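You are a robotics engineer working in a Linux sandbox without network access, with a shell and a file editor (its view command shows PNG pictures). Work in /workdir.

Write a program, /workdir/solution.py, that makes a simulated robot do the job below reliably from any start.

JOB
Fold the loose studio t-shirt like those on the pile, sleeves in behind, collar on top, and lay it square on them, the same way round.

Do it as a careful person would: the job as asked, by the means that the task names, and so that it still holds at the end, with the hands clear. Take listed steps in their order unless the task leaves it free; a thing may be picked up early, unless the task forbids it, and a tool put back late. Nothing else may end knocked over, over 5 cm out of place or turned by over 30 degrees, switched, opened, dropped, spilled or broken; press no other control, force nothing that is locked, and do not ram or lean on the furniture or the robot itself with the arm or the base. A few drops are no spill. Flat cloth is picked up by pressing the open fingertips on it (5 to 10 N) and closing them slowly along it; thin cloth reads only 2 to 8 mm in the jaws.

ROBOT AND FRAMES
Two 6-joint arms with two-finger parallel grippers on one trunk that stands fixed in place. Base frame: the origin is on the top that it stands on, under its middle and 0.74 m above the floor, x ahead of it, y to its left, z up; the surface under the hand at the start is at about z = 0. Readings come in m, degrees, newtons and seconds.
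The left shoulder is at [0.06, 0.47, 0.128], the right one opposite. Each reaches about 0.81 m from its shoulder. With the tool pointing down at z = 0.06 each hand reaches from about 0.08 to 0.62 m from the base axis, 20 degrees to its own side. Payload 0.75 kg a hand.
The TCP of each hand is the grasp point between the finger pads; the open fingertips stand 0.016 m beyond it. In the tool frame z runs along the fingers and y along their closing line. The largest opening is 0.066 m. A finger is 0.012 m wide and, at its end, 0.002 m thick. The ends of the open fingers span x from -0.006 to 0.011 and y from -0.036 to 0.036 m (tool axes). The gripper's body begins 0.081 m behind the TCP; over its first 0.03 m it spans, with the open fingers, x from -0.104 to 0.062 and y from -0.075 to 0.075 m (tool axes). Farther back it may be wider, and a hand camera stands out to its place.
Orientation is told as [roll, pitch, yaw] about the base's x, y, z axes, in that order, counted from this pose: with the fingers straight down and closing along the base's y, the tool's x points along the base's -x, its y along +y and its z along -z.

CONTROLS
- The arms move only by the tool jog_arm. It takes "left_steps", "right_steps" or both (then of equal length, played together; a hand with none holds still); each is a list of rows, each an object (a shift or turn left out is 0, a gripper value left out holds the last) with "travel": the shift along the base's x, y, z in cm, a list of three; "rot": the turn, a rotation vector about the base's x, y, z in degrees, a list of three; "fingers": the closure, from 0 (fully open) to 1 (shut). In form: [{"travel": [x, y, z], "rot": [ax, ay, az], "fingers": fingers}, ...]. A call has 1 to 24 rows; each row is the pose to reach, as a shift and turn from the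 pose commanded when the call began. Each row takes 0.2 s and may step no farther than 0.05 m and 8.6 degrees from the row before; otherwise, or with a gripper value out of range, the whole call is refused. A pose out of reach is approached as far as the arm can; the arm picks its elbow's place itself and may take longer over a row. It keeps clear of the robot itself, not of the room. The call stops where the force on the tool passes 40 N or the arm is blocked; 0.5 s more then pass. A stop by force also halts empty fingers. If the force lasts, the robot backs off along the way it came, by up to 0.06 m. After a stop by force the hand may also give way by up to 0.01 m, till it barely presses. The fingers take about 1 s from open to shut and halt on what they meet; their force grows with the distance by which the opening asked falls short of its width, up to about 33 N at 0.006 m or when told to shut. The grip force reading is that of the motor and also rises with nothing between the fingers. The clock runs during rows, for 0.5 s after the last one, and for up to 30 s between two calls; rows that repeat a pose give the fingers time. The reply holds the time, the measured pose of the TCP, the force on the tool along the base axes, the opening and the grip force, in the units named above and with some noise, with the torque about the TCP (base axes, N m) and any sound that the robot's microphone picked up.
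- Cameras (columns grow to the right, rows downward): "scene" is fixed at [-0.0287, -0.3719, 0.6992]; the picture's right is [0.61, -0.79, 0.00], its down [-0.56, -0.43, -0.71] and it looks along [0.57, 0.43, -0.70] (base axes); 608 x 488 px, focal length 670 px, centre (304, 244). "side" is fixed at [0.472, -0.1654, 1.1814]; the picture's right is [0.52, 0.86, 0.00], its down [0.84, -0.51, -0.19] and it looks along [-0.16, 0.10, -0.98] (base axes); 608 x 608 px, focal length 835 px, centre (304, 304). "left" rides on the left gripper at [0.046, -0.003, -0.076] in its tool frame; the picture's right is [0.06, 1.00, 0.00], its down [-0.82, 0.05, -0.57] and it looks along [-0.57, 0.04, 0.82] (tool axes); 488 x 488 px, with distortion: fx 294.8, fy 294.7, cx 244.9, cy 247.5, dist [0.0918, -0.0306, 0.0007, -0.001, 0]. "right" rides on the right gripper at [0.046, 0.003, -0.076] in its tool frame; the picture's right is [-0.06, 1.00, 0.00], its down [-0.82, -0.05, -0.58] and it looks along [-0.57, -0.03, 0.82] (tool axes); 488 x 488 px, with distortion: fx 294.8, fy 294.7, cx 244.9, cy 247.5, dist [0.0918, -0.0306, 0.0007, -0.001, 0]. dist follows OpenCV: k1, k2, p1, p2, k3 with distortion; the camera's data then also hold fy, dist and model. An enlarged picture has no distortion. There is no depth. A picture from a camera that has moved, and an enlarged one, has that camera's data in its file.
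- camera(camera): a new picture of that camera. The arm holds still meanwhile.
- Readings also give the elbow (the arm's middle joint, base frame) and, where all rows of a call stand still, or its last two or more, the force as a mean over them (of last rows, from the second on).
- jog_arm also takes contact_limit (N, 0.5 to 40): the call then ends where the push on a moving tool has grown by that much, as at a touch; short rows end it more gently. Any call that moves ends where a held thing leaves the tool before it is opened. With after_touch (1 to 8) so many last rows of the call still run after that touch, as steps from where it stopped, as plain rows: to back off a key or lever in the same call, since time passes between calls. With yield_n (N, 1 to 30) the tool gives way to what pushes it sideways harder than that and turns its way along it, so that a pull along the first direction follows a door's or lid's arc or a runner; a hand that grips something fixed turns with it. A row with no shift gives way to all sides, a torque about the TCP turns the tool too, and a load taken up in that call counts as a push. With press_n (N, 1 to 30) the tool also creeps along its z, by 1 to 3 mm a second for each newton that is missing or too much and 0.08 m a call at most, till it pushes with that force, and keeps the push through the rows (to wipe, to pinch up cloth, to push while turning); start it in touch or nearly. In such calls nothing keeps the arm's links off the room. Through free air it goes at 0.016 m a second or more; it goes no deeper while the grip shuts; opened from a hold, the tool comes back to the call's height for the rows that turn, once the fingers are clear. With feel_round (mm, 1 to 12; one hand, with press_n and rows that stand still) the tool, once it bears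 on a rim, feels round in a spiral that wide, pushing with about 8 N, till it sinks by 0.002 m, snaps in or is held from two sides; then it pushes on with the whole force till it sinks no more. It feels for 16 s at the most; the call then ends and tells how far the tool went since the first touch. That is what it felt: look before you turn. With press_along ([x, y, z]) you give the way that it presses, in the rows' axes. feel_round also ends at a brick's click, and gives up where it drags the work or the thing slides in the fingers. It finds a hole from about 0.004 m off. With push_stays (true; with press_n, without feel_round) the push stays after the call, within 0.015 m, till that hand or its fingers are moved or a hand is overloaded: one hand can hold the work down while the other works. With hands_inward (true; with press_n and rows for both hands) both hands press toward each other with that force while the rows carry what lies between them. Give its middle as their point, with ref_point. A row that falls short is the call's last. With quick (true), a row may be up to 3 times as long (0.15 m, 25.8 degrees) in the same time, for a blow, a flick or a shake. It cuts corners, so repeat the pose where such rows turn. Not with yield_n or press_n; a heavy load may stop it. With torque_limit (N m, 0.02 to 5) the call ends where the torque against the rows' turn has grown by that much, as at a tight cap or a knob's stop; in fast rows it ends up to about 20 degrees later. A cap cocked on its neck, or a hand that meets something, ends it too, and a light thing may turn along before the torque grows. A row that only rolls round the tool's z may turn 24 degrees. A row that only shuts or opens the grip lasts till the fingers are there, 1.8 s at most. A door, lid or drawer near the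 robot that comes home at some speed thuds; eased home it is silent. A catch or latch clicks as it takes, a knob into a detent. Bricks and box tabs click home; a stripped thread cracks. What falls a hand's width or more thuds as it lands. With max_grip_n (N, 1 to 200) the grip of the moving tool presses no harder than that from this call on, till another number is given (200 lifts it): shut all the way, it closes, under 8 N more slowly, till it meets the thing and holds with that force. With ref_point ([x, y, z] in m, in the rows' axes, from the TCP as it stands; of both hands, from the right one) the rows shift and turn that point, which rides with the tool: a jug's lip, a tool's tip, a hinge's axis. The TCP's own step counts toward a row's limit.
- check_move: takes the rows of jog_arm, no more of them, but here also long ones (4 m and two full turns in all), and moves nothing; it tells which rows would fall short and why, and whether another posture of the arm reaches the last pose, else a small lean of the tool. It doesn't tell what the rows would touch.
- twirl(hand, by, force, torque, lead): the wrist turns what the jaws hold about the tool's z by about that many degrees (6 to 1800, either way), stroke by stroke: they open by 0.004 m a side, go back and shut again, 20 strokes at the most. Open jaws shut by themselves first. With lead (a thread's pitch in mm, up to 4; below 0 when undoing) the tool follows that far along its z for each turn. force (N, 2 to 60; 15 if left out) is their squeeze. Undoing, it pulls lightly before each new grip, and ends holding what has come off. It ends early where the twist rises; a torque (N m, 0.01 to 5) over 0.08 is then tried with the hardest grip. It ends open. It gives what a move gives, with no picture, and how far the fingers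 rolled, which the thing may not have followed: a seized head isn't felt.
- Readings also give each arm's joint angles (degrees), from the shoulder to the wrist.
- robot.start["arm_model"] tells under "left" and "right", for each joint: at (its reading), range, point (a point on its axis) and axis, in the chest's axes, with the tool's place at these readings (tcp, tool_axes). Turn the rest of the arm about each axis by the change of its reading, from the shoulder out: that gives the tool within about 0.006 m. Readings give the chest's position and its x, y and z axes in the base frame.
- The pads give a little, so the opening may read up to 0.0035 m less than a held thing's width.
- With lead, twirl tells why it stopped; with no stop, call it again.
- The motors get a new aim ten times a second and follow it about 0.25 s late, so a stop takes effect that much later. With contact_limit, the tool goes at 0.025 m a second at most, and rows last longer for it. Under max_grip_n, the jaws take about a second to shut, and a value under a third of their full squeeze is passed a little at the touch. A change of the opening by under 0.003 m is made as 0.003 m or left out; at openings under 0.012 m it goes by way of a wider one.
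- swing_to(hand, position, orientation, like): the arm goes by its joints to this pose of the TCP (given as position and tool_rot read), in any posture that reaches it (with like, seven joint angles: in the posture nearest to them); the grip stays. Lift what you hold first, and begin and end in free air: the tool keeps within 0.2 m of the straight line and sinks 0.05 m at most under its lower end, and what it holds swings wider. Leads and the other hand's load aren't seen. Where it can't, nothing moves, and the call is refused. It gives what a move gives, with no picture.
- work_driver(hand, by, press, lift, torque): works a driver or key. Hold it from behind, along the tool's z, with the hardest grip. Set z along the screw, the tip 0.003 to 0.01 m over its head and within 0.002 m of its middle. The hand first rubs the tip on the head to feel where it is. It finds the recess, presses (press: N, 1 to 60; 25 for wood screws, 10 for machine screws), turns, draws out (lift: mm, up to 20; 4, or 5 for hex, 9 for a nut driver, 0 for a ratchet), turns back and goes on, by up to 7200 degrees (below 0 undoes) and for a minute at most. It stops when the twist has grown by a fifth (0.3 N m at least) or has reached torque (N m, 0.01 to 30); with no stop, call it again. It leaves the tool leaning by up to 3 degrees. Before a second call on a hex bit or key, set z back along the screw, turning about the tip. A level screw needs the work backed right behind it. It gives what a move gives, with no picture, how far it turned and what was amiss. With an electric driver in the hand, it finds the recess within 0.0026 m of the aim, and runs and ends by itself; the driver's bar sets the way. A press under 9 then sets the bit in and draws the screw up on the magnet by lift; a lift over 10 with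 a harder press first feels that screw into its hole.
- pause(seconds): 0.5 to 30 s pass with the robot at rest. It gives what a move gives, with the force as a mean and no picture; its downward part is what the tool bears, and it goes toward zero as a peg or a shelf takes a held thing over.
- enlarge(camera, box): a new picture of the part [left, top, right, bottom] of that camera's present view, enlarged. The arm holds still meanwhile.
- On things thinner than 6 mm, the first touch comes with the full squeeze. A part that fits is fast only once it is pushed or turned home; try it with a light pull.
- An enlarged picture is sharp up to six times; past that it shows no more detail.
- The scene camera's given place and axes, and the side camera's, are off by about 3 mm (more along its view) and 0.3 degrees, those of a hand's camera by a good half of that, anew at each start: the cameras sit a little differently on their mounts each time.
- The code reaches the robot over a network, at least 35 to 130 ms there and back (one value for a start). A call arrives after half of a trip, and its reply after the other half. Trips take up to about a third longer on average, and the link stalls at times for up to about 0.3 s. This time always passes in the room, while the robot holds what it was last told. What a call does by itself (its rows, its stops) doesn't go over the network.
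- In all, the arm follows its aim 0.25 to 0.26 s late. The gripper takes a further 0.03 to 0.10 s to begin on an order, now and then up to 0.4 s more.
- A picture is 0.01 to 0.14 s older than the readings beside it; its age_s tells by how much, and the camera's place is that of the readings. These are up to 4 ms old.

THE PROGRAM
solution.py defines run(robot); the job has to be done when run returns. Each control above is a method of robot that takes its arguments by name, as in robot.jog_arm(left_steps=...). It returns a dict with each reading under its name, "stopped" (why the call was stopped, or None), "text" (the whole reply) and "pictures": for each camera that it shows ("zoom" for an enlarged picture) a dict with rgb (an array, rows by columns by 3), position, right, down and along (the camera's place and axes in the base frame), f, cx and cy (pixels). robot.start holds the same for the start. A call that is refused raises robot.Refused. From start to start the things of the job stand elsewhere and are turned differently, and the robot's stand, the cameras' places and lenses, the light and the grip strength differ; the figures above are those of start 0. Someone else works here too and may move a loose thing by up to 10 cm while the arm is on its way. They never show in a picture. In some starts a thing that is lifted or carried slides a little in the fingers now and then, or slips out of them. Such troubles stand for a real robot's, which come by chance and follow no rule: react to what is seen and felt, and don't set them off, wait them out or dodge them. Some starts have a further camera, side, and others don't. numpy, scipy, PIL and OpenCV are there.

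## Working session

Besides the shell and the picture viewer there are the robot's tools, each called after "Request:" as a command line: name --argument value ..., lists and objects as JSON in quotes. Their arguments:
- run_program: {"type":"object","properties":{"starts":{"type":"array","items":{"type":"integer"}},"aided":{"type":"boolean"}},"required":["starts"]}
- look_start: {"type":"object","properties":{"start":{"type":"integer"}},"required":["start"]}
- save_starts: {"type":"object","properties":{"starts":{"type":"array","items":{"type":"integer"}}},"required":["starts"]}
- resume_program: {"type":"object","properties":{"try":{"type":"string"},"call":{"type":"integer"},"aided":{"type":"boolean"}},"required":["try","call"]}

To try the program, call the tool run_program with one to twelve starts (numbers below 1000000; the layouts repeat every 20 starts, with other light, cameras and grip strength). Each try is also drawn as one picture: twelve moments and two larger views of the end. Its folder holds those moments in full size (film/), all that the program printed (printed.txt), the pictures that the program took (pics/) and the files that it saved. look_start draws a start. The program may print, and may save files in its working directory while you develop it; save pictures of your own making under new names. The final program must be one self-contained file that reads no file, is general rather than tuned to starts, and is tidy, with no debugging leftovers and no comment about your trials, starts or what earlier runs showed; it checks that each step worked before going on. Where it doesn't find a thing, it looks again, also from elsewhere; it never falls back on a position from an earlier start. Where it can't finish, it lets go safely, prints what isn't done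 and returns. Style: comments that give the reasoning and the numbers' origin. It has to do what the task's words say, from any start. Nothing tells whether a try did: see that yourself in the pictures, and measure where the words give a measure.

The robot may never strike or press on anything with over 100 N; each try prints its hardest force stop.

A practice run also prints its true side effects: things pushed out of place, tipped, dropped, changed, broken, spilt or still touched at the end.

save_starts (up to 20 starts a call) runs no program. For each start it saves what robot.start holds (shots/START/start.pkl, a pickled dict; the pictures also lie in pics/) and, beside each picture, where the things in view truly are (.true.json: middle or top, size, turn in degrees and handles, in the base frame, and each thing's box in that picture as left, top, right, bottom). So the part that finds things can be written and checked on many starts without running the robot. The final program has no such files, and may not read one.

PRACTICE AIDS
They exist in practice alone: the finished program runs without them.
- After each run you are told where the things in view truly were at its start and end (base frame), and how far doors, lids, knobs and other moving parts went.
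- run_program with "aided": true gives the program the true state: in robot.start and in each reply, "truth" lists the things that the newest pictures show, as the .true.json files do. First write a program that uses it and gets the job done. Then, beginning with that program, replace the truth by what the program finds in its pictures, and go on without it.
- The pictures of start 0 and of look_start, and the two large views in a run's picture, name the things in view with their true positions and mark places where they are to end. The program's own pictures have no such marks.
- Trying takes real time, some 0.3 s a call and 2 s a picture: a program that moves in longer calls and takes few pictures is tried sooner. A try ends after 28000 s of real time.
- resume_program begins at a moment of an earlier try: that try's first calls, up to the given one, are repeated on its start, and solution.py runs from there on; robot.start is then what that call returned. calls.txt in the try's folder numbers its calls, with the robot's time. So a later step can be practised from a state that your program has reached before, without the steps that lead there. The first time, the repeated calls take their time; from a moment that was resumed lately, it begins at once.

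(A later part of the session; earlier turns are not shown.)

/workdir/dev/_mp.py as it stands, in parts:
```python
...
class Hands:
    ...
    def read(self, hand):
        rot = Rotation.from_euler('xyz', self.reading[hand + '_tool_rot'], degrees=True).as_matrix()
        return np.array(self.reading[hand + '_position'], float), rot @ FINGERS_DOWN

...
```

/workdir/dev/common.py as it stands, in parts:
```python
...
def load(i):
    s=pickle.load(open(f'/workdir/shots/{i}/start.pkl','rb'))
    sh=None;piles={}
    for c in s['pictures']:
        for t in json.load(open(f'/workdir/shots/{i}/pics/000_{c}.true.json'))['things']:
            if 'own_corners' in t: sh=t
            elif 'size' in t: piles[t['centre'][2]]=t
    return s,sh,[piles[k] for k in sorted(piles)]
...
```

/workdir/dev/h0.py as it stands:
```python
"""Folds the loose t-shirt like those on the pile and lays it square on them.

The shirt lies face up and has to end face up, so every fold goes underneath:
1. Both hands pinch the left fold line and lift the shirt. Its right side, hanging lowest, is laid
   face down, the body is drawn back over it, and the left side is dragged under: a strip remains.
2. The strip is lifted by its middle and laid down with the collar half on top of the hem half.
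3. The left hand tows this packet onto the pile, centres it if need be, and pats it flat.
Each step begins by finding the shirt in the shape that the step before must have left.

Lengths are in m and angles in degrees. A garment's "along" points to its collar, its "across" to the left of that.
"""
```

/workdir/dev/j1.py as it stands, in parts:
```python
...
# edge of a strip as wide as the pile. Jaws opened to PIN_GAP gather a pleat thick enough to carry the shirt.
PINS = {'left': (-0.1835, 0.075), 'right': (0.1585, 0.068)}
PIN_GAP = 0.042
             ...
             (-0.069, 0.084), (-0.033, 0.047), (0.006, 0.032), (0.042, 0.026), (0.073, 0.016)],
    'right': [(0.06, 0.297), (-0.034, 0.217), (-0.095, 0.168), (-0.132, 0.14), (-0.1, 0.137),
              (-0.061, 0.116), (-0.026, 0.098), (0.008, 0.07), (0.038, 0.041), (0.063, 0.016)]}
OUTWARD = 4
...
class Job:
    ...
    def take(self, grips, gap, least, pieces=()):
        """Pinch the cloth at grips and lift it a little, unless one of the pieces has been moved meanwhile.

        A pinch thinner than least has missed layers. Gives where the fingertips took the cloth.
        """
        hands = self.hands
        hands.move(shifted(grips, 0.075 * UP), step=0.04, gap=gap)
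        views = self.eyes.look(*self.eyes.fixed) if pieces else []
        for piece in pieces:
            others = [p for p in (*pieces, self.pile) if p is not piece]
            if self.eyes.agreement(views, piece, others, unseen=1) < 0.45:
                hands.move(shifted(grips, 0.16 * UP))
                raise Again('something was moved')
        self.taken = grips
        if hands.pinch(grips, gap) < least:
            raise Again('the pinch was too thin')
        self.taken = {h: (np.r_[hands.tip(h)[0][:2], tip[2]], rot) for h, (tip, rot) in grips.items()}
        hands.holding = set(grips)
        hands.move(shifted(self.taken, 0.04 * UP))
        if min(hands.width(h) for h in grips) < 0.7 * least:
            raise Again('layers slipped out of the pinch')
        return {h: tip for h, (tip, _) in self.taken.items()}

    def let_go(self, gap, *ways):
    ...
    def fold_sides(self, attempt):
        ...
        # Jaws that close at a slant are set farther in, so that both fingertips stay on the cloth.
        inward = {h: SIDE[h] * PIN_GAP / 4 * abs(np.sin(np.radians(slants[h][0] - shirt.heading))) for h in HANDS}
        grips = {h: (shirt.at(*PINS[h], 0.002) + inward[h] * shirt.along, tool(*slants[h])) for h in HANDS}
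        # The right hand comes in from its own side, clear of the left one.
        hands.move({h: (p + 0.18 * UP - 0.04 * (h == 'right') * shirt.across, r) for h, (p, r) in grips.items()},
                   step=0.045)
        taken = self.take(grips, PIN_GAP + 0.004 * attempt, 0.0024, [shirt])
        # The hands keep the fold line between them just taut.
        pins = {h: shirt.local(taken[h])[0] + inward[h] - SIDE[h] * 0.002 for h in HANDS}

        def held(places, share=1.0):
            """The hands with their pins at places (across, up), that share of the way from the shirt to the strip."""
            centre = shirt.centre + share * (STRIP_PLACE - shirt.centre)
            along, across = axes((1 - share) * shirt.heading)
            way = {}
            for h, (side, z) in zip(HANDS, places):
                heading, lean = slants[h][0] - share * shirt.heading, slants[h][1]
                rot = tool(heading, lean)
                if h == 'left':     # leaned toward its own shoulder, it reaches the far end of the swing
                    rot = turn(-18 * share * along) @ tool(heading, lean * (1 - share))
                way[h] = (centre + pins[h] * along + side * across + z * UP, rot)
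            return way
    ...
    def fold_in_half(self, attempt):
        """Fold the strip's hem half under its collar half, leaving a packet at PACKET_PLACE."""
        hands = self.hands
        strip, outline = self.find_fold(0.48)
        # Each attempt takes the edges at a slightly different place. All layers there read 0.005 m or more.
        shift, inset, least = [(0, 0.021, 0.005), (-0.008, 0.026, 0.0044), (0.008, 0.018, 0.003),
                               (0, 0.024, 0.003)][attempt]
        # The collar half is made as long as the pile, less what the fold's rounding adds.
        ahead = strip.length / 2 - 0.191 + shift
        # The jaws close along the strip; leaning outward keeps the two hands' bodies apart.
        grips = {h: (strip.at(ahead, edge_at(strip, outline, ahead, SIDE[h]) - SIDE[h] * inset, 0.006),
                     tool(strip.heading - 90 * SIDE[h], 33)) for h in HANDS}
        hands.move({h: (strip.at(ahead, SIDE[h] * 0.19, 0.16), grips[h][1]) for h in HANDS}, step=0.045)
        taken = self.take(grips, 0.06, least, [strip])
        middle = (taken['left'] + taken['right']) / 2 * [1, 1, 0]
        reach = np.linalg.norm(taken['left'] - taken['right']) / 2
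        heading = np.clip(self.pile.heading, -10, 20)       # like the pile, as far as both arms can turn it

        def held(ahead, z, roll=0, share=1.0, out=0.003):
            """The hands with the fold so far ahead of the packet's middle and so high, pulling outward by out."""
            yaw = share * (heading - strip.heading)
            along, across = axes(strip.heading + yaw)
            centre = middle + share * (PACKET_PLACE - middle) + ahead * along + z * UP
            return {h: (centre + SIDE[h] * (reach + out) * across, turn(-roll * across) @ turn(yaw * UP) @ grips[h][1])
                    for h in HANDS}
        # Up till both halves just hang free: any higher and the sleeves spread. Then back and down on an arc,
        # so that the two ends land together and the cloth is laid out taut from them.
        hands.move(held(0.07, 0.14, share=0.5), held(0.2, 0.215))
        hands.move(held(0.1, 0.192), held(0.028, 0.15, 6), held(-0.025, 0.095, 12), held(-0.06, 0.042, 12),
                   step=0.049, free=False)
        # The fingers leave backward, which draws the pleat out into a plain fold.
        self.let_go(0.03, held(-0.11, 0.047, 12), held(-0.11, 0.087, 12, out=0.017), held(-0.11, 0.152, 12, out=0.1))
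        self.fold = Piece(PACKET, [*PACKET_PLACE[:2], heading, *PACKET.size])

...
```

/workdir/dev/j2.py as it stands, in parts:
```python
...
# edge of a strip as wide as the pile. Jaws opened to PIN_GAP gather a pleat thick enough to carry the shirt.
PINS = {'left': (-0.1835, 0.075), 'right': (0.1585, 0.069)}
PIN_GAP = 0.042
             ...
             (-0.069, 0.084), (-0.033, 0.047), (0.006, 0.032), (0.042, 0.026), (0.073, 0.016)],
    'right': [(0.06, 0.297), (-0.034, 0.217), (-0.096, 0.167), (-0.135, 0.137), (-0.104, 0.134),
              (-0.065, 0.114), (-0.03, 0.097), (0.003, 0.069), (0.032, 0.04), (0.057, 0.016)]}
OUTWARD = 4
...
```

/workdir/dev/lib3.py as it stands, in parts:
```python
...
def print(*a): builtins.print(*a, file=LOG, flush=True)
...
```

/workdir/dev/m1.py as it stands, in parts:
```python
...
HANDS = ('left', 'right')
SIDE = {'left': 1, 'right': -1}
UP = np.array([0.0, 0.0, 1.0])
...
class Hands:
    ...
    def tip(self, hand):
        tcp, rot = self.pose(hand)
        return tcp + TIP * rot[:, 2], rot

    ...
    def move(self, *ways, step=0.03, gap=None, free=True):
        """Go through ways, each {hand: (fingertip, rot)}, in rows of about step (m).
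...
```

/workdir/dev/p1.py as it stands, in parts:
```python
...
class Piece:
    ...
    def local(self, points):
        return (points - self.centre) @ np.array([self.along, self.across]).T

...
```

```bash
cd /workdir/dev; sed -n 40,60p ../runs/032_start1200/log.txt | cut -c1-250; cat > rg.py <<'EOF'
import re,sys,glob,numpy as np
rows=[];names=None
ints=lambda s:np.array(re.findall(r'-?\d+',s),int)
for run in sys.argv[1:]:
  for f in sorted(glob.glob(f'/workdir/runs/{run}_start*/log.txt')):
    L=open(f).read().split('\n'); st=int(f.split('start')[1].split('/')[0])
    try:
        iS=[i for i,l in enumerate(L) if l.startswith('S ')][0]
        ish=[i for i,l in enumerate(L[:iS]) if l.startswith('shirt')]
        ip=[i for i,l in enumerate(L[:iS]) if l.startswith('pinch')][-1]
    except IndexError: continue
    sh=L[ish[-1]]; m=re.match(r'shirt \((-?\d+) (-?\d+)\) (-?[\d.]+)',sh); x,y,hd=map(float,m.groups())
    own=ints(sh.split('own')[1].split('neck')[0]); neck=ints(sh.split('neck')[1].split(']')[0])
    g=[l for l in L[:ip] if l.startswith('grip')][-1]; gs,gl=map(float,g.split(']')[1].split())
    tips=ints(L[ip+1]); w=[float(a) for a in L[ip].split()[1:]]
    s=ints(L[iS+1].split('own')[1]); W=int(L[iS].split()[2])
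    # misses during the swing
    T=[l for l in L[ip:iS] if l.startswith('t=')]
    errs=[ints(l.split('right')[1].split('err=')[1].split(']')[0]) for l in T[:5]]
    rows.append(dict(run=run,st=st,lay=st%20,drawn=len(ish)>1,x=x,y=y,hd=hd,neck=neck[1],rtip0=own[5],slant=gs,lean=gl,tx=tips[3],ty=tips[4],tz=tips[5],w=1000*w[1],e1y=errs[1][1],e1z=errs[1][2],e2y=errs[2][1],e2z=errs[2][2],e3y=errs[3][1],e3z=errs[3][2],tip=s[5],W=W,neckS=s[9],hemR=s[3],hemL=s[1]))
import pickle; pickle.dump(rows,open('/tmp/rows.pkl','wb'))
K=[k for k in rows[0] if k not in('run',)]
print('run',*[k.rjust(5) for k in K])
for r in sorted(rows,key=lambda r:(r['lay'],r['run'])): print(r['run'],*['%5d'%r[k] for k in K])
EOF
python3 rg.py 027 028 031 032
```

```text
t=45.1 left [213 -82  14] err=[ 1  0 -2] w=0.0418 q=[72. 52. 46.  5. 81. 96.] right [539  10  14] err=[0 3 2] w=0.0418 q=[ 49.  54.  47. -14.  50.  28.]
pinch 0.0047 0.0037
   tips [ 2 -4  4] [ 3  5 12]
t=56.0 left [215 -86  42] err=[ -2   5 -16] w=0.0043 q=[72. 52. 45.  5. 83. 96.] right [542  15  42] err=[ -4  -3 -21] w=0.0034 q=[ 49.  54.  47. -14.  52.  28.]
t=58.8 left [154  20 350] err=[2 0 1] w=0.0043 q=[ 77.  16.  43.   1. 104.  87.] right [496  20 350] err=[-1 -1  4] w=0.0034 q=[ 57.  30.  42. -32.  56.  58.]
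t=63.2 left [ 154 -222  125] err=[2 4 2] w=0.0043 q=[82. 46. 46.  0. 48. 89.] right [ 496 -210  137] err=[0 1 3] w=0.0034 q=[ 37.  13.  94. -17.  49.  34.]
t=65.9 left [154 -33  26] err=[-1 -4 -2] w=0.004 q=[79. 28. 89.  2. 47. 85.] right [496 -43  40] err=[-1 -3 -3] w=0.0034 q=[ 51.  40.  70. -26.  49.  55.]
t=66.9 left [154  -2  16] err=[-1  1  1] w=0.004 q=[78. 23. 99.  2. 42. 83.] right [496 -18  16] err=[ 0 -1  2] w=0.0034 q=[ 53.  46.  63. -27.  51.  56.]
t=69.3 left [154  13  47] err=[-2 -1  1] w=0.0301 q=[ 78.  18. 101.   3.  45.  82.] right [496   5  47] err=[3 0 1] w=0.0304 q=[ 54.  49.  51. -25.  59.  53.]
t=70.6 left [154  25 112] err=[-2 -2  2] w=0.0301 q=[77. 11. 97.  3. 57. 83.] right [496  10 112] err=[ 1  3 13] w=0.0304 q=[ 55.  50.  36. -23.  73.  48.]
t=73.0 left [320 240 220] err=[-4  1  1] w=0.066 q=[41. -1. 89. -0. 94. -6.] right [ 250 -197  349] err=[ -2  -5 -14] w=0.066 q=[ 55.  -8.  76.   1. 104.  -0.]
agree 0.81 [('right', 0.81)]
S 387 135
    (329 -53) -0.6 L 387 W 135 top 24 box [180  58][-185   59][-194  -69][203 -64] own [-186    1][-187    9][94 80][109 -57] neck [188 -16]
t=75.6 left [330 137 160] err=[ 1  2 -4] w=0.066 q=[ 38.   2. 106.  31.  58. -70.] right [ 326 -243  160] err=[-1  0 -3] w=0.066 q=[ 22. -10. 119.  36.  64. -82.]
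t=77.2 left [328 -16  81] err=[ 2 -1  1] w=0.0601 q=[ 53.  27.  84.  27.  48. -56.] right [ 327 -105   81] err=[ 2 -2 -2] w=0.0601 q=[ 42.  10. 111.  38.  44. -72.]
agree 0.63 [('scene', 0.6), ('side', 0.65)]
t=78.3 left [328 -16  46] err=[ 1 -2  0] w=0.0601 q=[ 54.  30.  88.  31.  42. -60.] right [ 327 -105   46] err=[2 2 2] w=0.0601 q=[ 43.  14. 113.  43.  38. -78.]
t=79.3 left [328 -16  18] err=[-1  1 -1] w=0.0601 q=[ 54.  32.  90.  34.  38. -64.] right [ 327 -105   18] err=[-1  1  1] w=0.0601 q=[ 43.  17. 116.  48.  34. -84.]
pinch 0.0071 0.0068
   tips [ 1 -2  7] [0 2 9]
run    st   lay drawn     x     y    hd  neck rtip0 slant  lean    tx    ty    tz     w   e1y   e1z   e2y   e2z   e3y   e3z   tip     W neckS  hemR  hemL
032  1200     0     1   409  -102    16     7  -223    10    32     3     5    12     3    -1     4     1     3    -3    -3    80   135   -16     9     1
032  1220     0     1   406   -92    17     1  -227    15    32     3     3     8     3     1     8     0     2    -1    -1    68   150    -1    -5    17
027   402     2     0   293  -106    -3    -3  -234     0     8     1     3    -1     3    -1   -14     0     2     0    -1    47   158    -3   -21    16
028   422     2     0   293  -104    -3    -7  -237     0     8     0     1    -2     3     0   -13     0     2    -2     0    54   153    -3   -15    19
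031  1102     2     0   293  -106    -3    -5  -235     0     8     2     1     0     4     0   -16     1     0    -3     1    48   155     4   -14    17
031  1122     2     0   295  -108    -3    -2  -232     0     8     0     3    -1     3     2   -12    -2    -1    -2     1    45   158     5   -19    17
032  1202     2     0   296  -111    -3     1  -230     0     8     1     0     6     4    -1   -18     0     3    -2    -2    63   151     3   -10    14
032  1222     2     0   292  -108    -3    -2  -232     0     4     0     1    -1     3     3     4    -1     1     0    -3    52   158     7   -18    21
027   405     5     0   415   -83     6    -1  -231    30    32     5     5     3     4     1     3    -2     4     0    -5    69   151     2   -13    18
028   425     5     0   418   -81     6    -4  -233    20    36     2     5     7     3     0     2    -3     4     0    -3    57   154    -9   -15    17
028   445     5     0   414   -82     6    -4  -233    30    32     2     7     5     4    -2     2     0     3    -1    -3    62   154    -2   -19    20
027   406     6     0   313   -97     3    -2  -233     0    16    -1     1    -3     3    -3   -19     0     0    -1     1    48   159     1   -28    12
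028   446     6     0   312   -95     3    -5  -236     0    16     3     5    -3     3     0     1     0     3    -2     3    64   156   -12   -16    14
031  1106     6     0   312   -98     3    -1  -232     0    16     3     2    -5     4     2     5     0     1    -2     3    59   154     3   -16    13
031  1126     6     0   312   -99     3     0  -231     0    16     2     4    -2     4     3     2    -2     3    -1     2    54   158     3   -22    14
032  1206     6     0   311   -99     3     0  -231     0    16     1     3     1     3    -1   -22    -2     2    -2     2    59   155     0   -21    15
032  1226     6     0   314   -99     3     1  -230     0    16     3     0     1     3     5     6    -4     2    -1     3    44   157     6   -17    16
027   408     8     0   359   -94     6    -3  -233     0    28     3     2     4     3     3     7    -1     2    -2     2    66   152    -7   -11    13
027   409     9     0   418  -146    10    -6  -236     0    28     4     0     6     4     4     5    -1     2     0     0    69   147   -11    -9    27
028   429     9     1   410   -95    11    -2  -232    15    32     6     3     7     3     1     4    -1     4    -2    -2    63   136   -12   -12    -5
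028   449     9     1   399  -105     8    -3  -232     5    32     4     1    -4     4     5     5    -2     3     1     0    56   146    -3    -6     9
031  1109     9     1   403  -103     9    -3  -232     5    32     7    -1     0     2     2     3    -2     2     2     0    54   151   -11   -20     8
031  1129     9     1   405  -105    10    -1  -229     5    32     4     2     4     4     0     9     1     1    -1     0    52   152   -10   -23     9
027   410    10     0   410  -144     9    -4  -234     0    28     3     1     2     3    -2   -17     0     3    -1     0    53   150    -2   -11    94
028   430    10     1   396   -98     9    -5  -234     5    32     4     1     5     4     2    -2    -2     5     0    -2    60   145    -3   -11    29
027   411    11     0   422  -148     4    -2  -232     0    28     2     3     6     3     3     2    -2     4     1    -1    70   150    -7   -10    19
028   431    11     1   413  -106     3     0  -230    10    32     5     5    10     3     1     2     0     4     0     0    58   151     0   -19    13
031  1112    12     1   349  -136     4    -1  -228     0    16     1     2    -4     3     0    -8     1     1    -2     0    49   162     0   -30    30
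031  1132    12     1   345  -136     4     2  -229     0    12     2     4    -6     4    -2     2     1     3    -1    -1    56   154    -7   -25    21
032  1212    12     1   349  -133     5     1  -228     0    16     1     3    -3     3    -2   -20     1     1     1     0    64   148    -1    -8    21
032  1232    12     1   348  -137     5     0  -230     0    16     2     1     2     4    -4   -16     1     1    -3    -2    56   147    -4   -10     5
027   413    13     0   393  -150     2    -4  -234     0    24     1     2     1     3    -1   -10    -1     4     1    -1    58   150     6     0    31
028   433    13     1   381  -113     1    -1  -231     0    28     2     3     6     3     3     2    -3     6     1    -2    68   147    -8    -7    12
028   453    13     1   383  -109     1     3  -227     0    32     4     2     7     4    -1    -9    -1     2     0     0    49   154     4   -15    15
031  1113    13     1   381  -111     0     3  -227     0    28     5     0     4     4     2     3    -1     3     1     1    50   151     2   -17    20
031  1133    13     1   383  -111     1     2  -226     0    28     6     2     8     3     2     8     0     3    -2     0    66   150     0   -10    19
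032  1213    13     1   382  -108     0     1  -228     0    32     4     0     4     4     0    -9     0     5     1    -1    60   149     2   -10    19
032  1233    13     1   385   -99     1     2  -230     0    32     2     4     5     3     2     1    -1     1    -1     0    58   151     0   -13    19
027   414    14     0   384   -81     5    -2  -232    10    32     2     0     7     3     2     1     0     6    -1    -2    61   153     4   -22    22
031  1114    14     0   383   -78     5    -4  -235    10    32     2     3    10     3     0    -1     1     7    -1    -3    59   149     2   -16    12
031  1134    14     0   386   -79     5    -3  -234    15    32     5     3     9     3     6     7    -3     2    -5    -1    69   148    -3   -13    21
032  1214    14     0   384   -79     5    -3  -234    15    32     2     4     6     4     2     9     2     1    -2     1    64   152    -5   -16    11
032  1234    14     0   387   -79     5    -3  -233    15    32     3     3     4     4     1     9     0     1    -1    -3    69   146    -5    -8    26
027   416    16     0   343  -129     4    -2  -233     0    16     1     2     3     4    -1   -15     1    -1    -2     1    66   151     1   -10    19
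027   418    18     0   454  -142     3    -5  -235    20    32     2     3     6     4     1     4    -1     4     0    -3    63   143   -14    -7    12
028   438    18     1   439  -106     1     2  -228    35    32     1     4     3     3     4    11    -2    -3    -3    -2    56   147    10    -5     3
027   419    19     0   427  -138     5    -4  -234     0    32     2     0     1     4     1     4    -4     3     2    -2    59   150    -2    -7    19
028   439    19     1   414   -98     4     3  -227    20    32     1     4     7     3    -3   -14     0     2     0     0    37   146    12    -5    14
```

```bash
cd /workdir/dev; sed -i "s/tx=tips\[3\]/lz=tips[2],ly=tips[1],tx=tips[3]/" rg.py; python3 rg.py 026 027 028 031 032 >/dev/null; python3 - <<'EOF'
import pickle,numpy as np,itertools
R=pickle.load(open('/tmp/rows.pkl','rb'))
R=[r for r in R if r['run']!='026']
for r in R: r['new']=r['run']=='032'
F=['drawn','x','y','hd','neck','slant','lean','lz','ly','tx','ty','tz','w','e2y','e2z']
for tgt in('tip','hemR','W'):
    y=np.array([r[tgt] for r in R],float); out=[]
    for n in (0,1,2):
      for c in itertools.combinations(F,n):
        A=np.array([[1,r['new']]+[r[k] for k in c] for r in R],float)
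        H=A@np.linalg.pinv(A); e=(y-H@y)/(1-np.diag(H)); out.append((e.std().round(2),c,np.linalg.lstsq(A,y,rcond=None)[0].round(2)))
    print(tgt,out[0]); 
    for o in sorted([o for o in out if len(o[1])==1],key=lambda o:o[0])[:3]+sorted(out,key=lambda o:o[0])[:3]: print('   ',o)
print(np.mean([r['tz'] for r in R]),np.std([r['tz'] for r in R]),np.mean([r['lz'] for r in R]),np.std([r['lz'] for r in R]))
EOF
```

```text
tip (np.float64(8.41), (), array([57.61,  3.81]))
    (np.float64(7.58), ('hd',), array([54.18,  3.4 ,  0.81]))
    (np.float64(7.74), ('x',), array([29.22,  5.4 ,  0.08]))
    (np.float64(7.76), ('tz',), array([55.4 ,  3.03,  0.79]))
    (np.float64(7.26), ('hd', 'tz'), array([53.34,  2.93,  0.63,  0.58]))
    (np.float64(7.43), ('hd', 'e2z'), array([51.76,  4.16,  0.72,  1.08]))
    (np.float64(7.48), ('hd', 'ty'), array([51.95,  3.62,  0.76,  1.  ]))
hemR (np.float64(7.25), (), array([-14.42,   3.83]))
    (np.float64(6.32), ('x',), array([-44.49,   5.52,   0.08]))
    (np.float64(6.74), ('lean',), array([-22.17,   4.72,   0.31]))
    (np.float64(6.78), ('tz',), array([-16.29,   3.18,   0.67]))
    (np.float64(6.22), ('ly', 'tz'), array([-20.74,   3.42,  -2.31,   0.82]))
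    (np.float64(6.28), ('x', 'y'), array([-51.13,   5.82,   0.08,  -0.07]))
    (np.float64(6.32), ('x',), array([-44.49,   5.52,   0.08]))
W (np.float64(5.38), (), array([151.25,  -1.33]))
    (np.float64(4.11), ('x',), array([ 1.799e+02, -2.940e+00, -8.000e-02]))
    (np.float64(4.45), ('lean',), array([159.57,  -2.29,  -0.33]))
    (np.float64(4.64), ('tz',), array([153.07,  -0.69,  -0.66]))
    (np.float64(3.92), ('ly', 'tz'), array([157.08,  -0.91,   2.08,  -0.79]))
    (np.float64(4.1), ('x', 'tz'), array([ 1.7458e+02, -2.3400e+00, -6.0000e-02, -2.7000e-01]))
    (np.float64(4.11), ('x',), array([ 1.799e+02, -2.940e+00, -8.000e-02]))
3.0208333333333335 4.332481887504616 3.6875 3.1168644099479206
```

```bash
cd /workdir/dev; cp j1.py j3.py; python3 - <<'EOF'
s=open('j3.py').read()
def rep(a,b):
    global s
    assert s.count(a)==1,(a,s.count(a)); s=s.replace(a,b)
rep("(0.1585, 0.068)}","(0.1585, 0.069)}")
rep("""(-0.095, 0.168), (-0.132, 0.14), (-0.1, 0.137),
              (-0.061, 0.116), (-0.026, 0.098), (0.008, 0.07), (0.038, 0.041), (0.063, 0.016)]}""",
"""(-0.096, 0.167), (-0.135, 0.137), (-0.104, 0.134),
              (-0.065, 0.114), (-0.03, 0.097), (0.003, 0.069), (0.032, 0.04), (0.057, 0.016)]}""")
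rep("strip.length / 2 - 0.191 + shift","strip.length / 2 - 0.193 + shift")
rep("""        hands.move(held(0.1, 0.192), held(0.028, 0.15, 6), held(-0.025, 0.095, 12), held(-0.06, 0.042, 12),
                   step=0.049, free=False)""",
"""        hands.move(held(0.175, 0.185), held(0.1, 0.155, 4), held(0.02, 0.11, 9), held(-0.06, 0.042, 12),
                   step=0.049, free=False)""")
rep("""        self.taken = {h: (np.r_[hands.tip(h)[0][:2], tip[2]], rot) for h, (tip, rot) in grips.items()}
""","""        touched = {h: hands.tip(h)[0] for h in grips}
        self.taken = {h: (np.r_[touched[h][:2], tip[2]], rot) for h, (tip, rot) in grips.items()}
""")
rep("        return {h: tip for h, (tip, _) in self.taken.items()}\n","        return touched\n")
rep("""        pins = {h: shirt.local(taken[h])[0] + inward[h] - SIDE[h] * 0.002 for h in HANDS}
""","""        pins = {h: shirt.local(taken[h])[0] + inward[h] - SIDE[h] * 0.002 for h in HANDS}
        # Pressed on the flat shirt a hand reads 0.005 m high. Half of any difference is an error of its height,
        # which would shift the fold line; the other half is the joints' give.
        raised = {h: np.clip((taken[h][2] - 0.005) / 2, -0.004, 0.004) for h in HANDS}
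""")
rep("side * across + z * UP, rot)","side * across + (z + raised[h]) * UP, rot)")
rep("reach = np.linalg.norm(taken['left'] - taken['right']) / 2","reach = np.linalg.norm((taken['left'] - taken['right'])[:2]) / 2")
open('j3.py','w').write(s)
EOF
./mk.sh h0.py m1.py p1.py j3.py dbg1.py; OMP_NUM_THREADS=1 python3 fake2.py 0 2 6 2>&1 | tail -12
```

```text
built
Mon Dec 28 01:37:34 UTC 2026
   drawn [-0.019  0.067] 17
   0 close 20 0.053 [ 0.239 -0.011  0.202] [ 0.489 -0.071  0.245]
0 118
2 104
   6 trunk left 0 [0.06  0.148 0.271]
6 105
```

Request:
run_program --starts '[1300,1320,1302,1322,1306,1326,1312,1313,1319,1309,1305,1318]' --aided true

```text
start 1300: the program ran to its end; ended at 151 s after 93 calls; force stops 0; side effects: none; picture: runs/033_start1300/film.png
truly, at the start (base frame, m): blue studio t-shirt middle [0.431, -0.164, 0.002], its own corners (two of the hem, then the upper outer ends) [[0.192, -0.079, 0.002], [0.279, -0.367, 0.002], [0.595, -0.355, 0.003], [0.462, 0.086, 0.003]], the middle of its top edge [0.604, -0.112, 0.002], 100% lying open; folded blue t-shirt middle [0.231, 0.238, 0.03], turned -111.0 degrees; folded blue t-shirt middle [0.231, 0.229, 0.01], turned -114.0 degrees
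truly, at the end (base frame, m): blue studio t-shirt middle [0.22, 0.24, 0.054], its own corners (two of the hem, then the upper outer ends) [[0.298, 0.254, 0.042], [0.287, 0.188, 0.049], [0.291, 0.219, 0.049], [0.247, 0.177, 0.066]], the middle of its top edge [0.309, 0.203, 0.046], 26% lying open; folded blue t-shirt middle [0.231, 0.238, 0.03], turned -111.0 degrees; folded blue t-shirt middle [0.231, 0.229, 0.01], turned -114.0 degrees
pinch 0.0026 0.0059
pinch 0.0046 0.0031
S 384 141
pinch 0.0086 0.0059
P 198 168
pinch 0.0086
seen [-89  94  90 -84]
seen [-91  89  90 -84]

start 1320: the program ran to its end; ended at 147 s after 93 calls; force stops 0; side effects: none; picture: runs/033_start1320/film.png
truly, at the start (base frame, m): blue studio t-shirt middle [0.431, -0.164, 0.002], its own corners (two of the hem, then the upper outer ends) [[0.192, -0.079, 0.002], [0.279, -0.367, 0.002], [0.595, -0.355, 0.003], [0.462, 0.086, 0.003]], the middle of its top edge [0.604, -0.112, 0.002], 100% lying open; folded blue t-shirt middle [0.231, 0.238, 0.03], turned -111.0 degrees; folded blue t-shirt middle [0.231, 0.229, 0.01], turned -114.0 degrees
truly, at the end (base frame, m): blue studio t-shirt middle [0.224, 0.247, 0.054], its own corners (two of the hem, then the upper outer ends) [[0.302, 0.252, 0.043], [0.292, 0.18, 0.046], [0.284, 0.271, 0.06], [0.245, 0.184, 0.054]], the middle of its top edge [0.313, 0.222, 0.043], 25% lying open; folded blue t-shirt middle [0.231, 0.238, 0.03], turned -111.0 degrees; folded blue t-shirt middle [0.231, 0.229, 0.01], turned -114.0 degrees
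pinch 0.0031 0.0073
pinch 0.0034 0.0036
S 384 145
pinch 0.0067 0.007
P 195 160
pinch 0.0087
seen [-84  88  96 -87]
seen [-88  90  98 -87]

start 1302: the program ran to its end; ended at 120 s after 72 calls; force stops 0; side effects: none; picture: runs/033_start1302/film.png
truly, at the start (base frame, m): blue studio t-shirt middle [0.302, -0.11, 0.002], its own corners (two of the hem, then the upper outer ends) [[0.106, 0.053, 0.002], [0.088, -0.248, 0.002], [0.388, -0.346, 0.003], [0.417, 0.113, 0.003]], the middle of its top edge [0.482, -0.121, 0.002], 100% lying open; folded blue t-shirt middle [0.308, 0.332, 0.03], turned -111.0 degrees; folded blue t-shirt middle [0.307, 0.323, 0.01], turned -113.0 degrees
truly, at the end (base frame, m): blue studio t-shirt middle [0.298, 0.33, 0.052], its own corners (two of the hem, then the upper outer ends) [[0.385, 0.324, 0.046], [0.366, 0.265, 0.049], [0.355, 0.348, 0.053], [0.334, 0.276, 0.061]], the middle of its top edge [0.392, 0.304, 0.043], 28% lying open; folded blue t-shirt middle [0.308, 0.332, 0.03], turned -111.0 degrees; folded blue t-shirt middle [0.307, 0.323, 0.01], turned -113.0 degrees
pinch 0.0041 0.0043
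S 380 149
pinch 0.0067 0.007
P 190 170
pinch 0.0086
seen [-92  88  86 -91]
seen [-96  88  83 -89]

start 1322: the program ran to its end; ended at 115 s after 72 calls; force stops 0; side effects: none; picture: runs/033_start1322/film.png
truly, at the start (base frame, m): blue studio t-shirt middle [0.302, -0.11, 0.002], its own corners (two of the hem, then the upper outer ends) [[0.106, 0.053, 0.002], [0.088, -0.248, 0.002], [0.388, -0.346, 0.003], [0.417, 0.113, 0.003]], the middle of its top edge [0.482, -0.121, 0.002], 100% lying open; folded blue t-shirt middle [0.308, 0.332, 0.03], turned -111.0 degrees; folded blue t-shirt middle [0.307, 0.323, 0.01], turned -113.0 degrees
truly, at the end (base frame, m): blue studio t-shirt middle [0.298, 0.331, 0.053], its own corners (two of the hem, then the upper outer ends) [[0.392, 0.345, 0.044], [0.347, 0.273, 0.05], [0.357, 0.312, 0.047], [0.353, 0.29, 0.051]], the middle of its top edge [0.401, 0.304, 0.046], 30% lying open; folded blue t-shirt middle [0.308, 0.332, 0.03], turned -111.0 degrees; folded blue t-shirt middle [0.307, 0.323, 0.01], turned -113.0 degrees
pinch 0.0043 0.0037
S 378 153
pinch 0.0069 0.0059
P 197 180
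NOTE 83.9 stopped in row 2 (left hand): the held thing left the tool; the commanded pose i []
pinch 0.0085
seen [ -90  104   96 -101]
seen [ -91  101   89 -102]

start 1306: the program ran to its end; ended at 127 s after 72 calls; force stops 0; side effects: none; picture: runs/033_start1306/film.png
truly, at the start (base frame, m): blue studio t-shirt middle [0.32, -0.099, 0.002], its own corners (two of the hem, then the upper outer ends) [[0.107, 0.04, 0.002], [0.124, -0.261, 0.003], [0.434, -0.323, 0.003], [0.407, 0.137, 0.003]], the middle of its top edge [0.5, -0.088, 0.002], 100% lying open; folded blue t-shirt middle [0.148, 0.265, 0.03], turned -81.0 degrees; folded blue t-shirt middle [0.155, 0.263, 0.01], turned -84.0 degrees
truly, at the end (base frame, m): blue studio t-shirt middle [0.158, 0.269, 0.052], its own corners (two of the hem, then the upper outer ends) [[0.234, 0.322, 0.042], [0.239, 0.254, 0.045], [0.208, 0.317, 0.05], [0.216, 0.227, 0.064]], the middle of its top edge [0.257, 0.279, 0.03], 27% lying open; folded blue t-shirt middle [0.148, 0.265, 0.03], turned -81.0 degrees; folded blue t-shirt middle [0.155, 0.263, 0.01], turned -84.0 degrees
pinch 0.004 0.004
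S 383 146
pinch 0.0068 0.0079
P 198 161
pinch 0.0086
seen [-92 121  79 -99]
seen [-91 110  83 -98]

start 1326: the program ran to its end; ended at 121 s after 72 calls; force stops 0; side effects: none; picture: runs/033_start1326/film.png
truly, at the start (base frame, m): blue studio t-shirt middle [0.32, -0.099, 0.002], its own corners (two of the hem, then the upper outer ends) [[0.107, 0.04, 0.002], [0.124, -0.261, 0.003], [0.434, -0.323, 0.003], [0.407, 0.137, 0.003]], the middle of its top edge [0.5, -0.088, 0.002], 100% lying open; folded blue t-shirt middle [0.148, 0.265, 0.03], turned -81.0 degrees; folded blue t-shirt middle [0.155, 0.263, 0.01], turned -84.0 degrees
truly, at the end (base frame, m): blue studio t-shirt middle [0.151, 0.273, 0.053], its own corners (two of the hem, then the upper outer ends) [[0.235, 0.303, 0.049], [0.236, 0.247, 0.052], [0.189, 0.315, 0.055], [0.208, 0.244, 0.062]], the middle of its top edge [0.251, 0.286, 0.046], 27% lying open; folded blue t-shirt middle [0.148, 0.265, 0.03], turned -81.0 degrees; folded blue t-shirt middle [0.155, 0.263, 0.01], turned -84.0 degrees
pinch 0.003 0.0042
S 385 154
pinch 0.0072 0.0061
P 203 165
pinch 0.0087
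seen [-92 105  86 -83]
seen [-92 108  87 -85]

start 1312: the program ran to its end; ended at 68 s after 47 calls; force stops 1, the hardest at 40 N; side effects: none; picture: runs/033_start1312/film.png
truly, at the start (base frame, m): blue studio t-shirt middle [0.37, -0.194, 0.002], its own corners (two of the hem, then the upper outer ends) [[0.149, -0.068, 0.002], [0.183, -0.368, 0.002], [0.496, -0.411, 0.003], [0.444, 0.046, 0.003]], the middle of its top edge [0.549, -0.174, 0.002], 100% lying open; folded blue t-shirt middle [0.264, 0.213, 0.03], turned -59.0 degrees; folded blue t-shirt middle [0.271, 0.21, 0.01], turned -62.0 degrees
truly, at the end (base frame, m): blue studio t-shirt middle [0.355, -0.106, 0.008], its own corners (two of the hem, then the upper outer ends) [[0.155, -0.096, 0.002], [0.158, -0.115, 0.002], [0.433, -0.027, 0.001], [0.457, -0.156, 0.009]], the middle of its top edge [0.532, -0.097, 0.002], 48% lying open; folded blue t-shirt middle [0.264, 0.213, 0.03], turned -59.0 degrees; folded blue t-shirt middle [0.271, 0.21, 0.01], turned -62.0 degrees
pinch 0.0025 0.0029
pinch 0.003 0.0033
NOTE 62.8 stopped in row 5 (left hand): the force on the tool passed its limit at 40 N (th []
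Not done: a hand met something

start 1313: the program ran to its end; ended at 138 s after 93 calls; force stops 0; side effects: none; picture: runs/033_start1313/film.png
truly, at the start (base frame, m): blue studio t-shirt middle [0.398, -0.153, 0.002], its own corners (two of the hem, then the upper outer ends) [[0.187, -0.01, 0.002], [0.199, -0.311, 0.002], [0.507, -0.379, 0.003], [0.49, 0.081, 0.003]], the middle of its top edge [0.578, -0.146, 0.002], 100% lying open; folded blue t-shirt middle [0.223, 0.242, 0.03], turned -113.0 degrees; folded blue t-shirt middle [0.222, 0.233, 0.01], turned -116.0 degrees
truly, at the end (base frame, m): blue studio t-shirt middle [0.21, 0.25, 0.053], its own corners (two of the hem, then the upper outer ends) [[0.307, 0.287, 0.042], [0.269, 0.173, 0.046], [0.273, 0.261, 0.052], [0.235, 0.189, 0.059]], the middle of its top edge [0.307, 0.22, 0.042], 28% lying open; folded blue t-shirt middle [0.223, 0.242, 0.03], turned -113.0 degrees; folded blue t-shirt middle [0.222, 0.233, 0.01], turned -116.0 degrees
pinch 0.0019 0.003
pinch 0.0032 0.0042
S 382 144
pinch 0.0059 0.0051
P 201 166
pinch 0.0087
seen [-93  99  98 -91]
seen [-97  98  97 -90]

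start 1319: the program ran to its end; ended at 132 s after 91 calls; force stops 0; side effects: none; picture: runs/033_start1319/film.png
truly, at the start (base frame, m): blue studio t-shirt middle [0.433, -0.141, 0.002], its own corners (two of the hem, then the upper outer ends) [[0.216, -0.007, 0.002], [0.241, -0.307, 0.002], [0.552, -0.362, 0.003], [0.515, 0.097, 0.003]], the middle of its top edge [0.612, -0.126, 0.002], 100% lying open; folded blue t-shirt middle [0.299, 0.262, 0.03], turned -84.0 degrees; folded blue t-shirt middle [0.306, 0.259, 0.01], turned -87.0 degrees
truly, at the end (base frame, m): blue studio t-shirt middle [0.287, 0.262, 0.054], its own corners (two of the hem, then the upper outer ends) [[0.361, 0.332, 0.045], [0.379, 0.219, 0.045], [0.332, 0.306, 0.064], [0.344, 0.218, 0.055]], the middle of its top edge [0.384, 0.27, 0.042], 26% lying open; folded blue t-shirt middle [0.299, 0.262, 0.03], turned -84.0 degrees; folded blue t-shirt middle [0.306, 0.259, 0.01], turned -87.0 degrees
pinch 0.0028 0.0034
pinch 0.0036 0.0039
S 384 147
pinch 0.0062 0.0053
P 194 168
pinch 0.0105
seen [-86  84  80 -87]
seen [-86  82  85 -87]

start 1309: the program ran to its end; ended at 144 s after 93 calls; force stops 0; side effects: none; picture: runs/033_start1309/film.png
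truly, at the start (base frame, m): blue studio t-shirt middle [0.426, -0.149, 0.002], its own corners (two of the hem, then the upper outer ends) [[0.196, -0.039, 0.002], [0.252, -0.335, 0.002], [0.568, -0.357, 0.003], [0.482, 0.096, 0.003]], the middle of its top edge [0.603, -0.116, 0.002], 100% lying open; folded blue t-shirt middle [0.37, 0.262, 0.03], turned -85.0 degrees; folded blue t-shirt middle [0.377, 0.257, 0.01], turned -87.0 degrees
truly, at the end (base frame, m): blue studio t-shirt middle [0.36, 0.264, 0.052], its own corners (two of the hem, then the upper outer ends) [[0.449, 0.321, 0.055], [0.452, 0.252, 0.047], [0.387, 0.319, 0.053], [0.401, 0.211, 0.058]], the middle of its top edge [0.458, 0.273, 0.044], 26% lying open; folded blue t-shirt middle [0.37, 0.262, 0.03], turned -85.0 degrees; folded blue t-shirt middle [0.377, 0.257, 0.01], turned -87.0 degrees
pinch 0.0021 0.0035
pinch 0.0039 0.0037
S 386 152
pinch 0.0069 0.0062
P 200 164
pinch 0.009
seen [-94 101  74 -77]
seen [-94 101  82 -77]

start 1305: the program ran to its end; ended at 112 s after 70 calls; force stops 0; side effects: none; picture: runs/033_start1305/film.png
truly, at the start (base frame, m): blue studio t-shirt middle [0.42, -0.084, 0.002], its own corners (two of the hem, then the upper outer ends) [[0.2, 0.045, 0.002], [0.232, -0.255, 0.002], [0.544, -0.302, 0.003], [0.496, 0.156, 0.003]], the middle of its top edge [0.599, -0.065, 0.002], 100% lying open; folded blue t-shirt middle [0.248, 0.261, 0.03], turned -86.0 degrees; folded blue t-shirt middle [0.255, 0.255, 0.01], turned -89.0 degrees
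truly, at the end (base frame, m): blue studio t-shirt middle [0.241, 0.265, 0.053], its own corners (two of the hem, then the upper outer ends) [[0.322, 0.325, 0.042], [0.331, 0.247, 0.047], [0.285, 0.303, 0.061], [0.303, 0.231, 0.055]], the middle of its top edge [0.338, 0.262, 0.045], 26% lying open; folded blue t-shirt middle [0.248, 0.261, 0.03], turned -86.0 degrees; folded blue t-shirt middle [0.255, 0.255, 0.01], turned -89.0 degrees; measuring jug middle [0.538, -0.72, 0.243], turned -90.0 degrees
pinch 0.0046 0.0034
S 383 152
pinch 0.007 0.0064
P 195 168
NOTE 86.0 stopped in row 7 (left hand): the held thing left the tool; the commanded pose i []
pinch 0.01
seen [-90  84  90 -79]
seen [-90  85  91 -80]

start 1318: the program ran to its end; ended at 137 s after 91 calls; force stops 0; side effects: none; picture: runs/033_start1318/film.png
truly, at the start (base frame, m): blue studio t-shirt middle [0.457, -0.147, 0.002], its own corners (two of the hem, then the upper outer ends) [[0.243, -0.009, 0.002], [0.262, -0.31, 0.002], [0.572, -0.37, 0.003], [0.543, 0.089, 0.003]], the middle of its top edge [0.637, -0.135, 0.002], 100% lying open; folded blue t-shirt middle [0.277, 0.237, 0.03], turned -95.0 degrees; folded blue t-shirt middle [0.282, 0.23, 0.01], turned -97.0 degrees
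truly, at the end (base frame, m): blue studio t-shirt middle [0.27, 0.242, 0.053], its own corners (two of the hem, then the upper outer ends) [[0.353, 0.279, 0.047], [0.344, 0.183, 0.048], [0.304, 0.284, 0.06], [0.321, 0.194, 0.06]], the middle of its top edge [0.374, 0.237, 0.044], 28% lying open; folded blue t-shirt middle [0.277, 0.237, 0.03], turned -95.0 degrees; folded blue t-shirt middle [0.282, 0.23, 0.01], turned -97.0 degrees
pinch 0.0029 0.0036
pinch 0.0058 0.0029
S 383 153
pinch 0.0076 0.0079
P 195 171
pinch 0.0108
seen [-89 104  82 -92]
seen [-89 106  89 -94]
```

```bash
cd /workdir/runs/033_start1312; tail -22 log.txt | cut -c1-240; tail -12 calls.txt | cut -c1-420; for s in 031_start1112 032_start1212 032_start1232; do echo $s; grep -A5 '^S ' ../$s/log.txt | cut -c1-200; done
```

```text
t=32.7 right [ 300 -330  220] err=[-4  1  1] w=0.0399 q=[ 30. -13. 103.   2.  94.  -8.]
t=35.3 left [254  85 334] err=[-1  0  4] w=0.0655 q=[ 63.  11.  52.   3. 102.  -3.] right [ 300 -330  220] err=[2 0 1] w=0.0659 q=[ 30. -13. 103.   1.  93.  -8.]
t=37.6 left [320 240 220] err=[-3 -1  1] w=0.0655 q=[41. -2. 91.  3. 90. -7.] right [ 280 -276  367] err=[-1  0 -6] w=0.0659 q=[ 38. -13.  75.   6. 108. -22.]
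agree 0.93 [('left', 0.93)]
agree 0.98 [('right', 0.98)]
agree 0.96 [('left', 0.93), ('right', 0.98), ('scene', 0.95), ('side', 0.98), ('left', 0.93)]
shirt (348 -134) 4.2 L 393 W 465 top 21 box [127 173][-191  140][-198 -152][ 110 -231] own [-191  140][-198 -152][ 110 -231][105 170] neck [186  -4] [ 0.   0.1 -0.2 -1.7  2.6  2.9] [ 0.3  0.7 -0.7 -1.2  1.1 -1.9]
grip [160 -72   2] 0 0
grip [501 -53   2] 0 16
t=40.8 left [160 -72 182] err=[ 3  2 -3] w=0.0655 q=[79. 33. 49.  2. 85. 80.] right [504 -93 182] err=[1 0 4] w=0.0659 q=[ 44.  34.  47. -10.  80.  42.]
t=42.3 left [160 -72  77] err=[ 0 -2  0] w=0.0415 q=[80. 44. 48.  1. 85. 81.] right [501 -53  77] err=[2 3 1] w=0.0419 q=[ 47.  46.  44. -11.  75.  47.]
agree 0.89 [('scene', 0.88), ('side', 0.9)]
t=43.3 left [160 -72  42] err=[0 0 0] w=0.0415 q=[80. 44. 54.  1. 78. 81.] right [501 -53  42] err=[0 0 2] w=0.0419 q=[ 47.  47.  49. -11.  71.  48.]
t=44.1 left [160 -72  14] err=[0 1 1] w=0.0415 q=[80. 45. 58.  1. 74. 81.] right [501 -53  14] err=[0 0 0] w=0.0419 q=[ 47.  49.  52. -11.  67.  49.]
pinch 0.003 0.0033
   tips [0 0 2] [ 2  2 -1]
t=54.5 left [159 -73  42] err=[0 0 7] w=0.003 q=[80. 46. 50.  1. 82. 81.] right [503 -51  42] err=[-2 -1  9] w=0.0033 q=[ 47.  49.  44. -10.  76.  47.]
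t=57.1 left [149  20 350] err=[  2   4 -11] w=0.003 q=[77. 12. 52.  5. 96. 75.] right [498  20 348] err=[ -1  -2 -15] w=0.0032 q=[ 54.  26.  50. -22.  48.  68.]
t=61.3 left [ 149 -222  125] err=[ 1 -1  0] w=0.003 q=[82. 46. 46.  4. 44. 78.] right [ 498 -210  135] err=[-1  1  1] w=0.0032 q=[34. 21. 76. -9. 70. 39.]
NOTE 62.8 stopped in row 5 (left hand): the force on the tool passed its limit at 40 N (th []
t=64.8 left [159 -73  10] err=[-2 -1 17] w=0.0029 q=[80. 45. 56.  2. 76. 80.] right [503 -51  10] err=[ 0 -5 30] w=0.0031 q=[ 47.  46.  52. -11.  67.  48.]
t=67.8 left [158 -74 147] err=[ 0 -3 26] w=0.0503 q=[80. 42. 34.  2. 97. 81.] right [504 -56 160] err=[ 2 -4 27] w=0.0497 q=[ 47.  38.  40. -11.  80.  46.]
36 44.1 s jog_arm
37 45.7 s jog_arm
38 52.6 s jog_arm
39 53.4 s jog_arm
40 54.5 s jog_arm
41 57.1 s jog_arm
42 58.3 s jog_arm
43 61.3 s jog_arm
44 62.8 s jog_arm
45 64.8 s jog_arm
46 66.2 s jog_arm
47 67.8 s jog_arm
031_start1112
S 380 162
    (334 -65) 0.8 L 380 W 162 top 29 box [180  78][-185   74][-192  -87][182 -83] own [-185   30][-189  -30][99 49][112 -57] neck [189   0]
t=80.3 left [330 125 160] err=[ 2  0 -1] w=0.0661 q=[ 40.   1. 105.  33.  52. -66.] right [ 336 -255  160] err=[-1  3 -2] w=0.0655 q=[ 20. -10. 118.  36.  64. -83.]
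t=81.7 left [332  -9  81] err=[1 1 0] w=0.0599 q=[ 53.  24.  88.  30.  42. -56.] right [ 334 -128   81] err=[ 0 -3  0] w=0.0594 q=[ 38.   7. 114.  40.  44. -76.]
agree 1.00 [('scene', 1.0), ('side', 1.0)]
t=82.8 left [332  -9  46] err=[ 2 -2  1] w=0.0599 q=[ 53.  26.  91.  33.  36. -60.] right [ 334 -128   46] err=[1 3 2] w=0.0594 q=[ 39.  11. 116.  45.  38. -82.]
032_start1212
S 384 148
    (324 -64) -2.6 L 384 W 148 top 22 box [-181   74][-186  -76][193 -78][188  71] own [-181   21][-181   -8][111  64][121 -59] neck [195  -1]
t=69.0 left [329 126 160] err=[ 1 -4 -7] w=0.0657 q=[ 39.   2. 105.  34.  55. -71.] right [ 312 -253  160] err=[-1  3  3] w=0.066 q=[ 23. -13. 119.  32.  66. -72.]
t=70.5 left [323 -11  81] err=[ 0 -1  6] w=0.0597 q=[ 53.  23.  88.  31.  45. -59.] right [ 318 -117   81] err=[-2 -3 -7] w=0.0601 q=[ 42.   6. 117.  39.  38. -69.]
agree 0.93 [('scene', 0.89), ('side', 0.96)]
t=72.0 left [323 -11  46] err=[ 0 -2  0] w=0.0597 q=[ 53.  26.  92.  36.  39. -65.] right [ 318 -117   46] err=[2 4 2] w=0.0601 q=[ 43.   9. 118.  44.  34. -75.]
032_start1232
S 386 147
    (329 -58) -2.3 L 386 W 147 top 31 box [-186   67][-186  -79][191 -67][189  60] own [-188    5][-180  -10][106  56][113 -68] neck [190  -4]
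t=72.2 left [335 132 160] err=[ 3  2 -1] w=0.066 q=[ 37.   2. 105.  34.  56. -72.] right [ 320 -248  160] err=[-2  1  3] w=0.066 q=[ 22. -13. 121.  35.  62. -76.]
t=73.9 left [330 -12  81] err=[-1  3  1] w=0.06 q=[ 52.  24.  88.  32.  45. -60.] right [ 325 -119   81] err=[ 2 -1 -5] w=0.06 q=[ 41.   7. 115.  40.  40. -71.]
agree 0.98 [('scene', 1.0), ('side', 0.97)]
t=75.1 left [330 -12  46] err=[ 2 -2  1] w=0.06 q=[ 52.  28.  90.  35.  40. -64.] right [ 325 -119   46] err=[2 2 2] w=0.06 q=[ 41.  10. 118.  44.  34. -76.]
```

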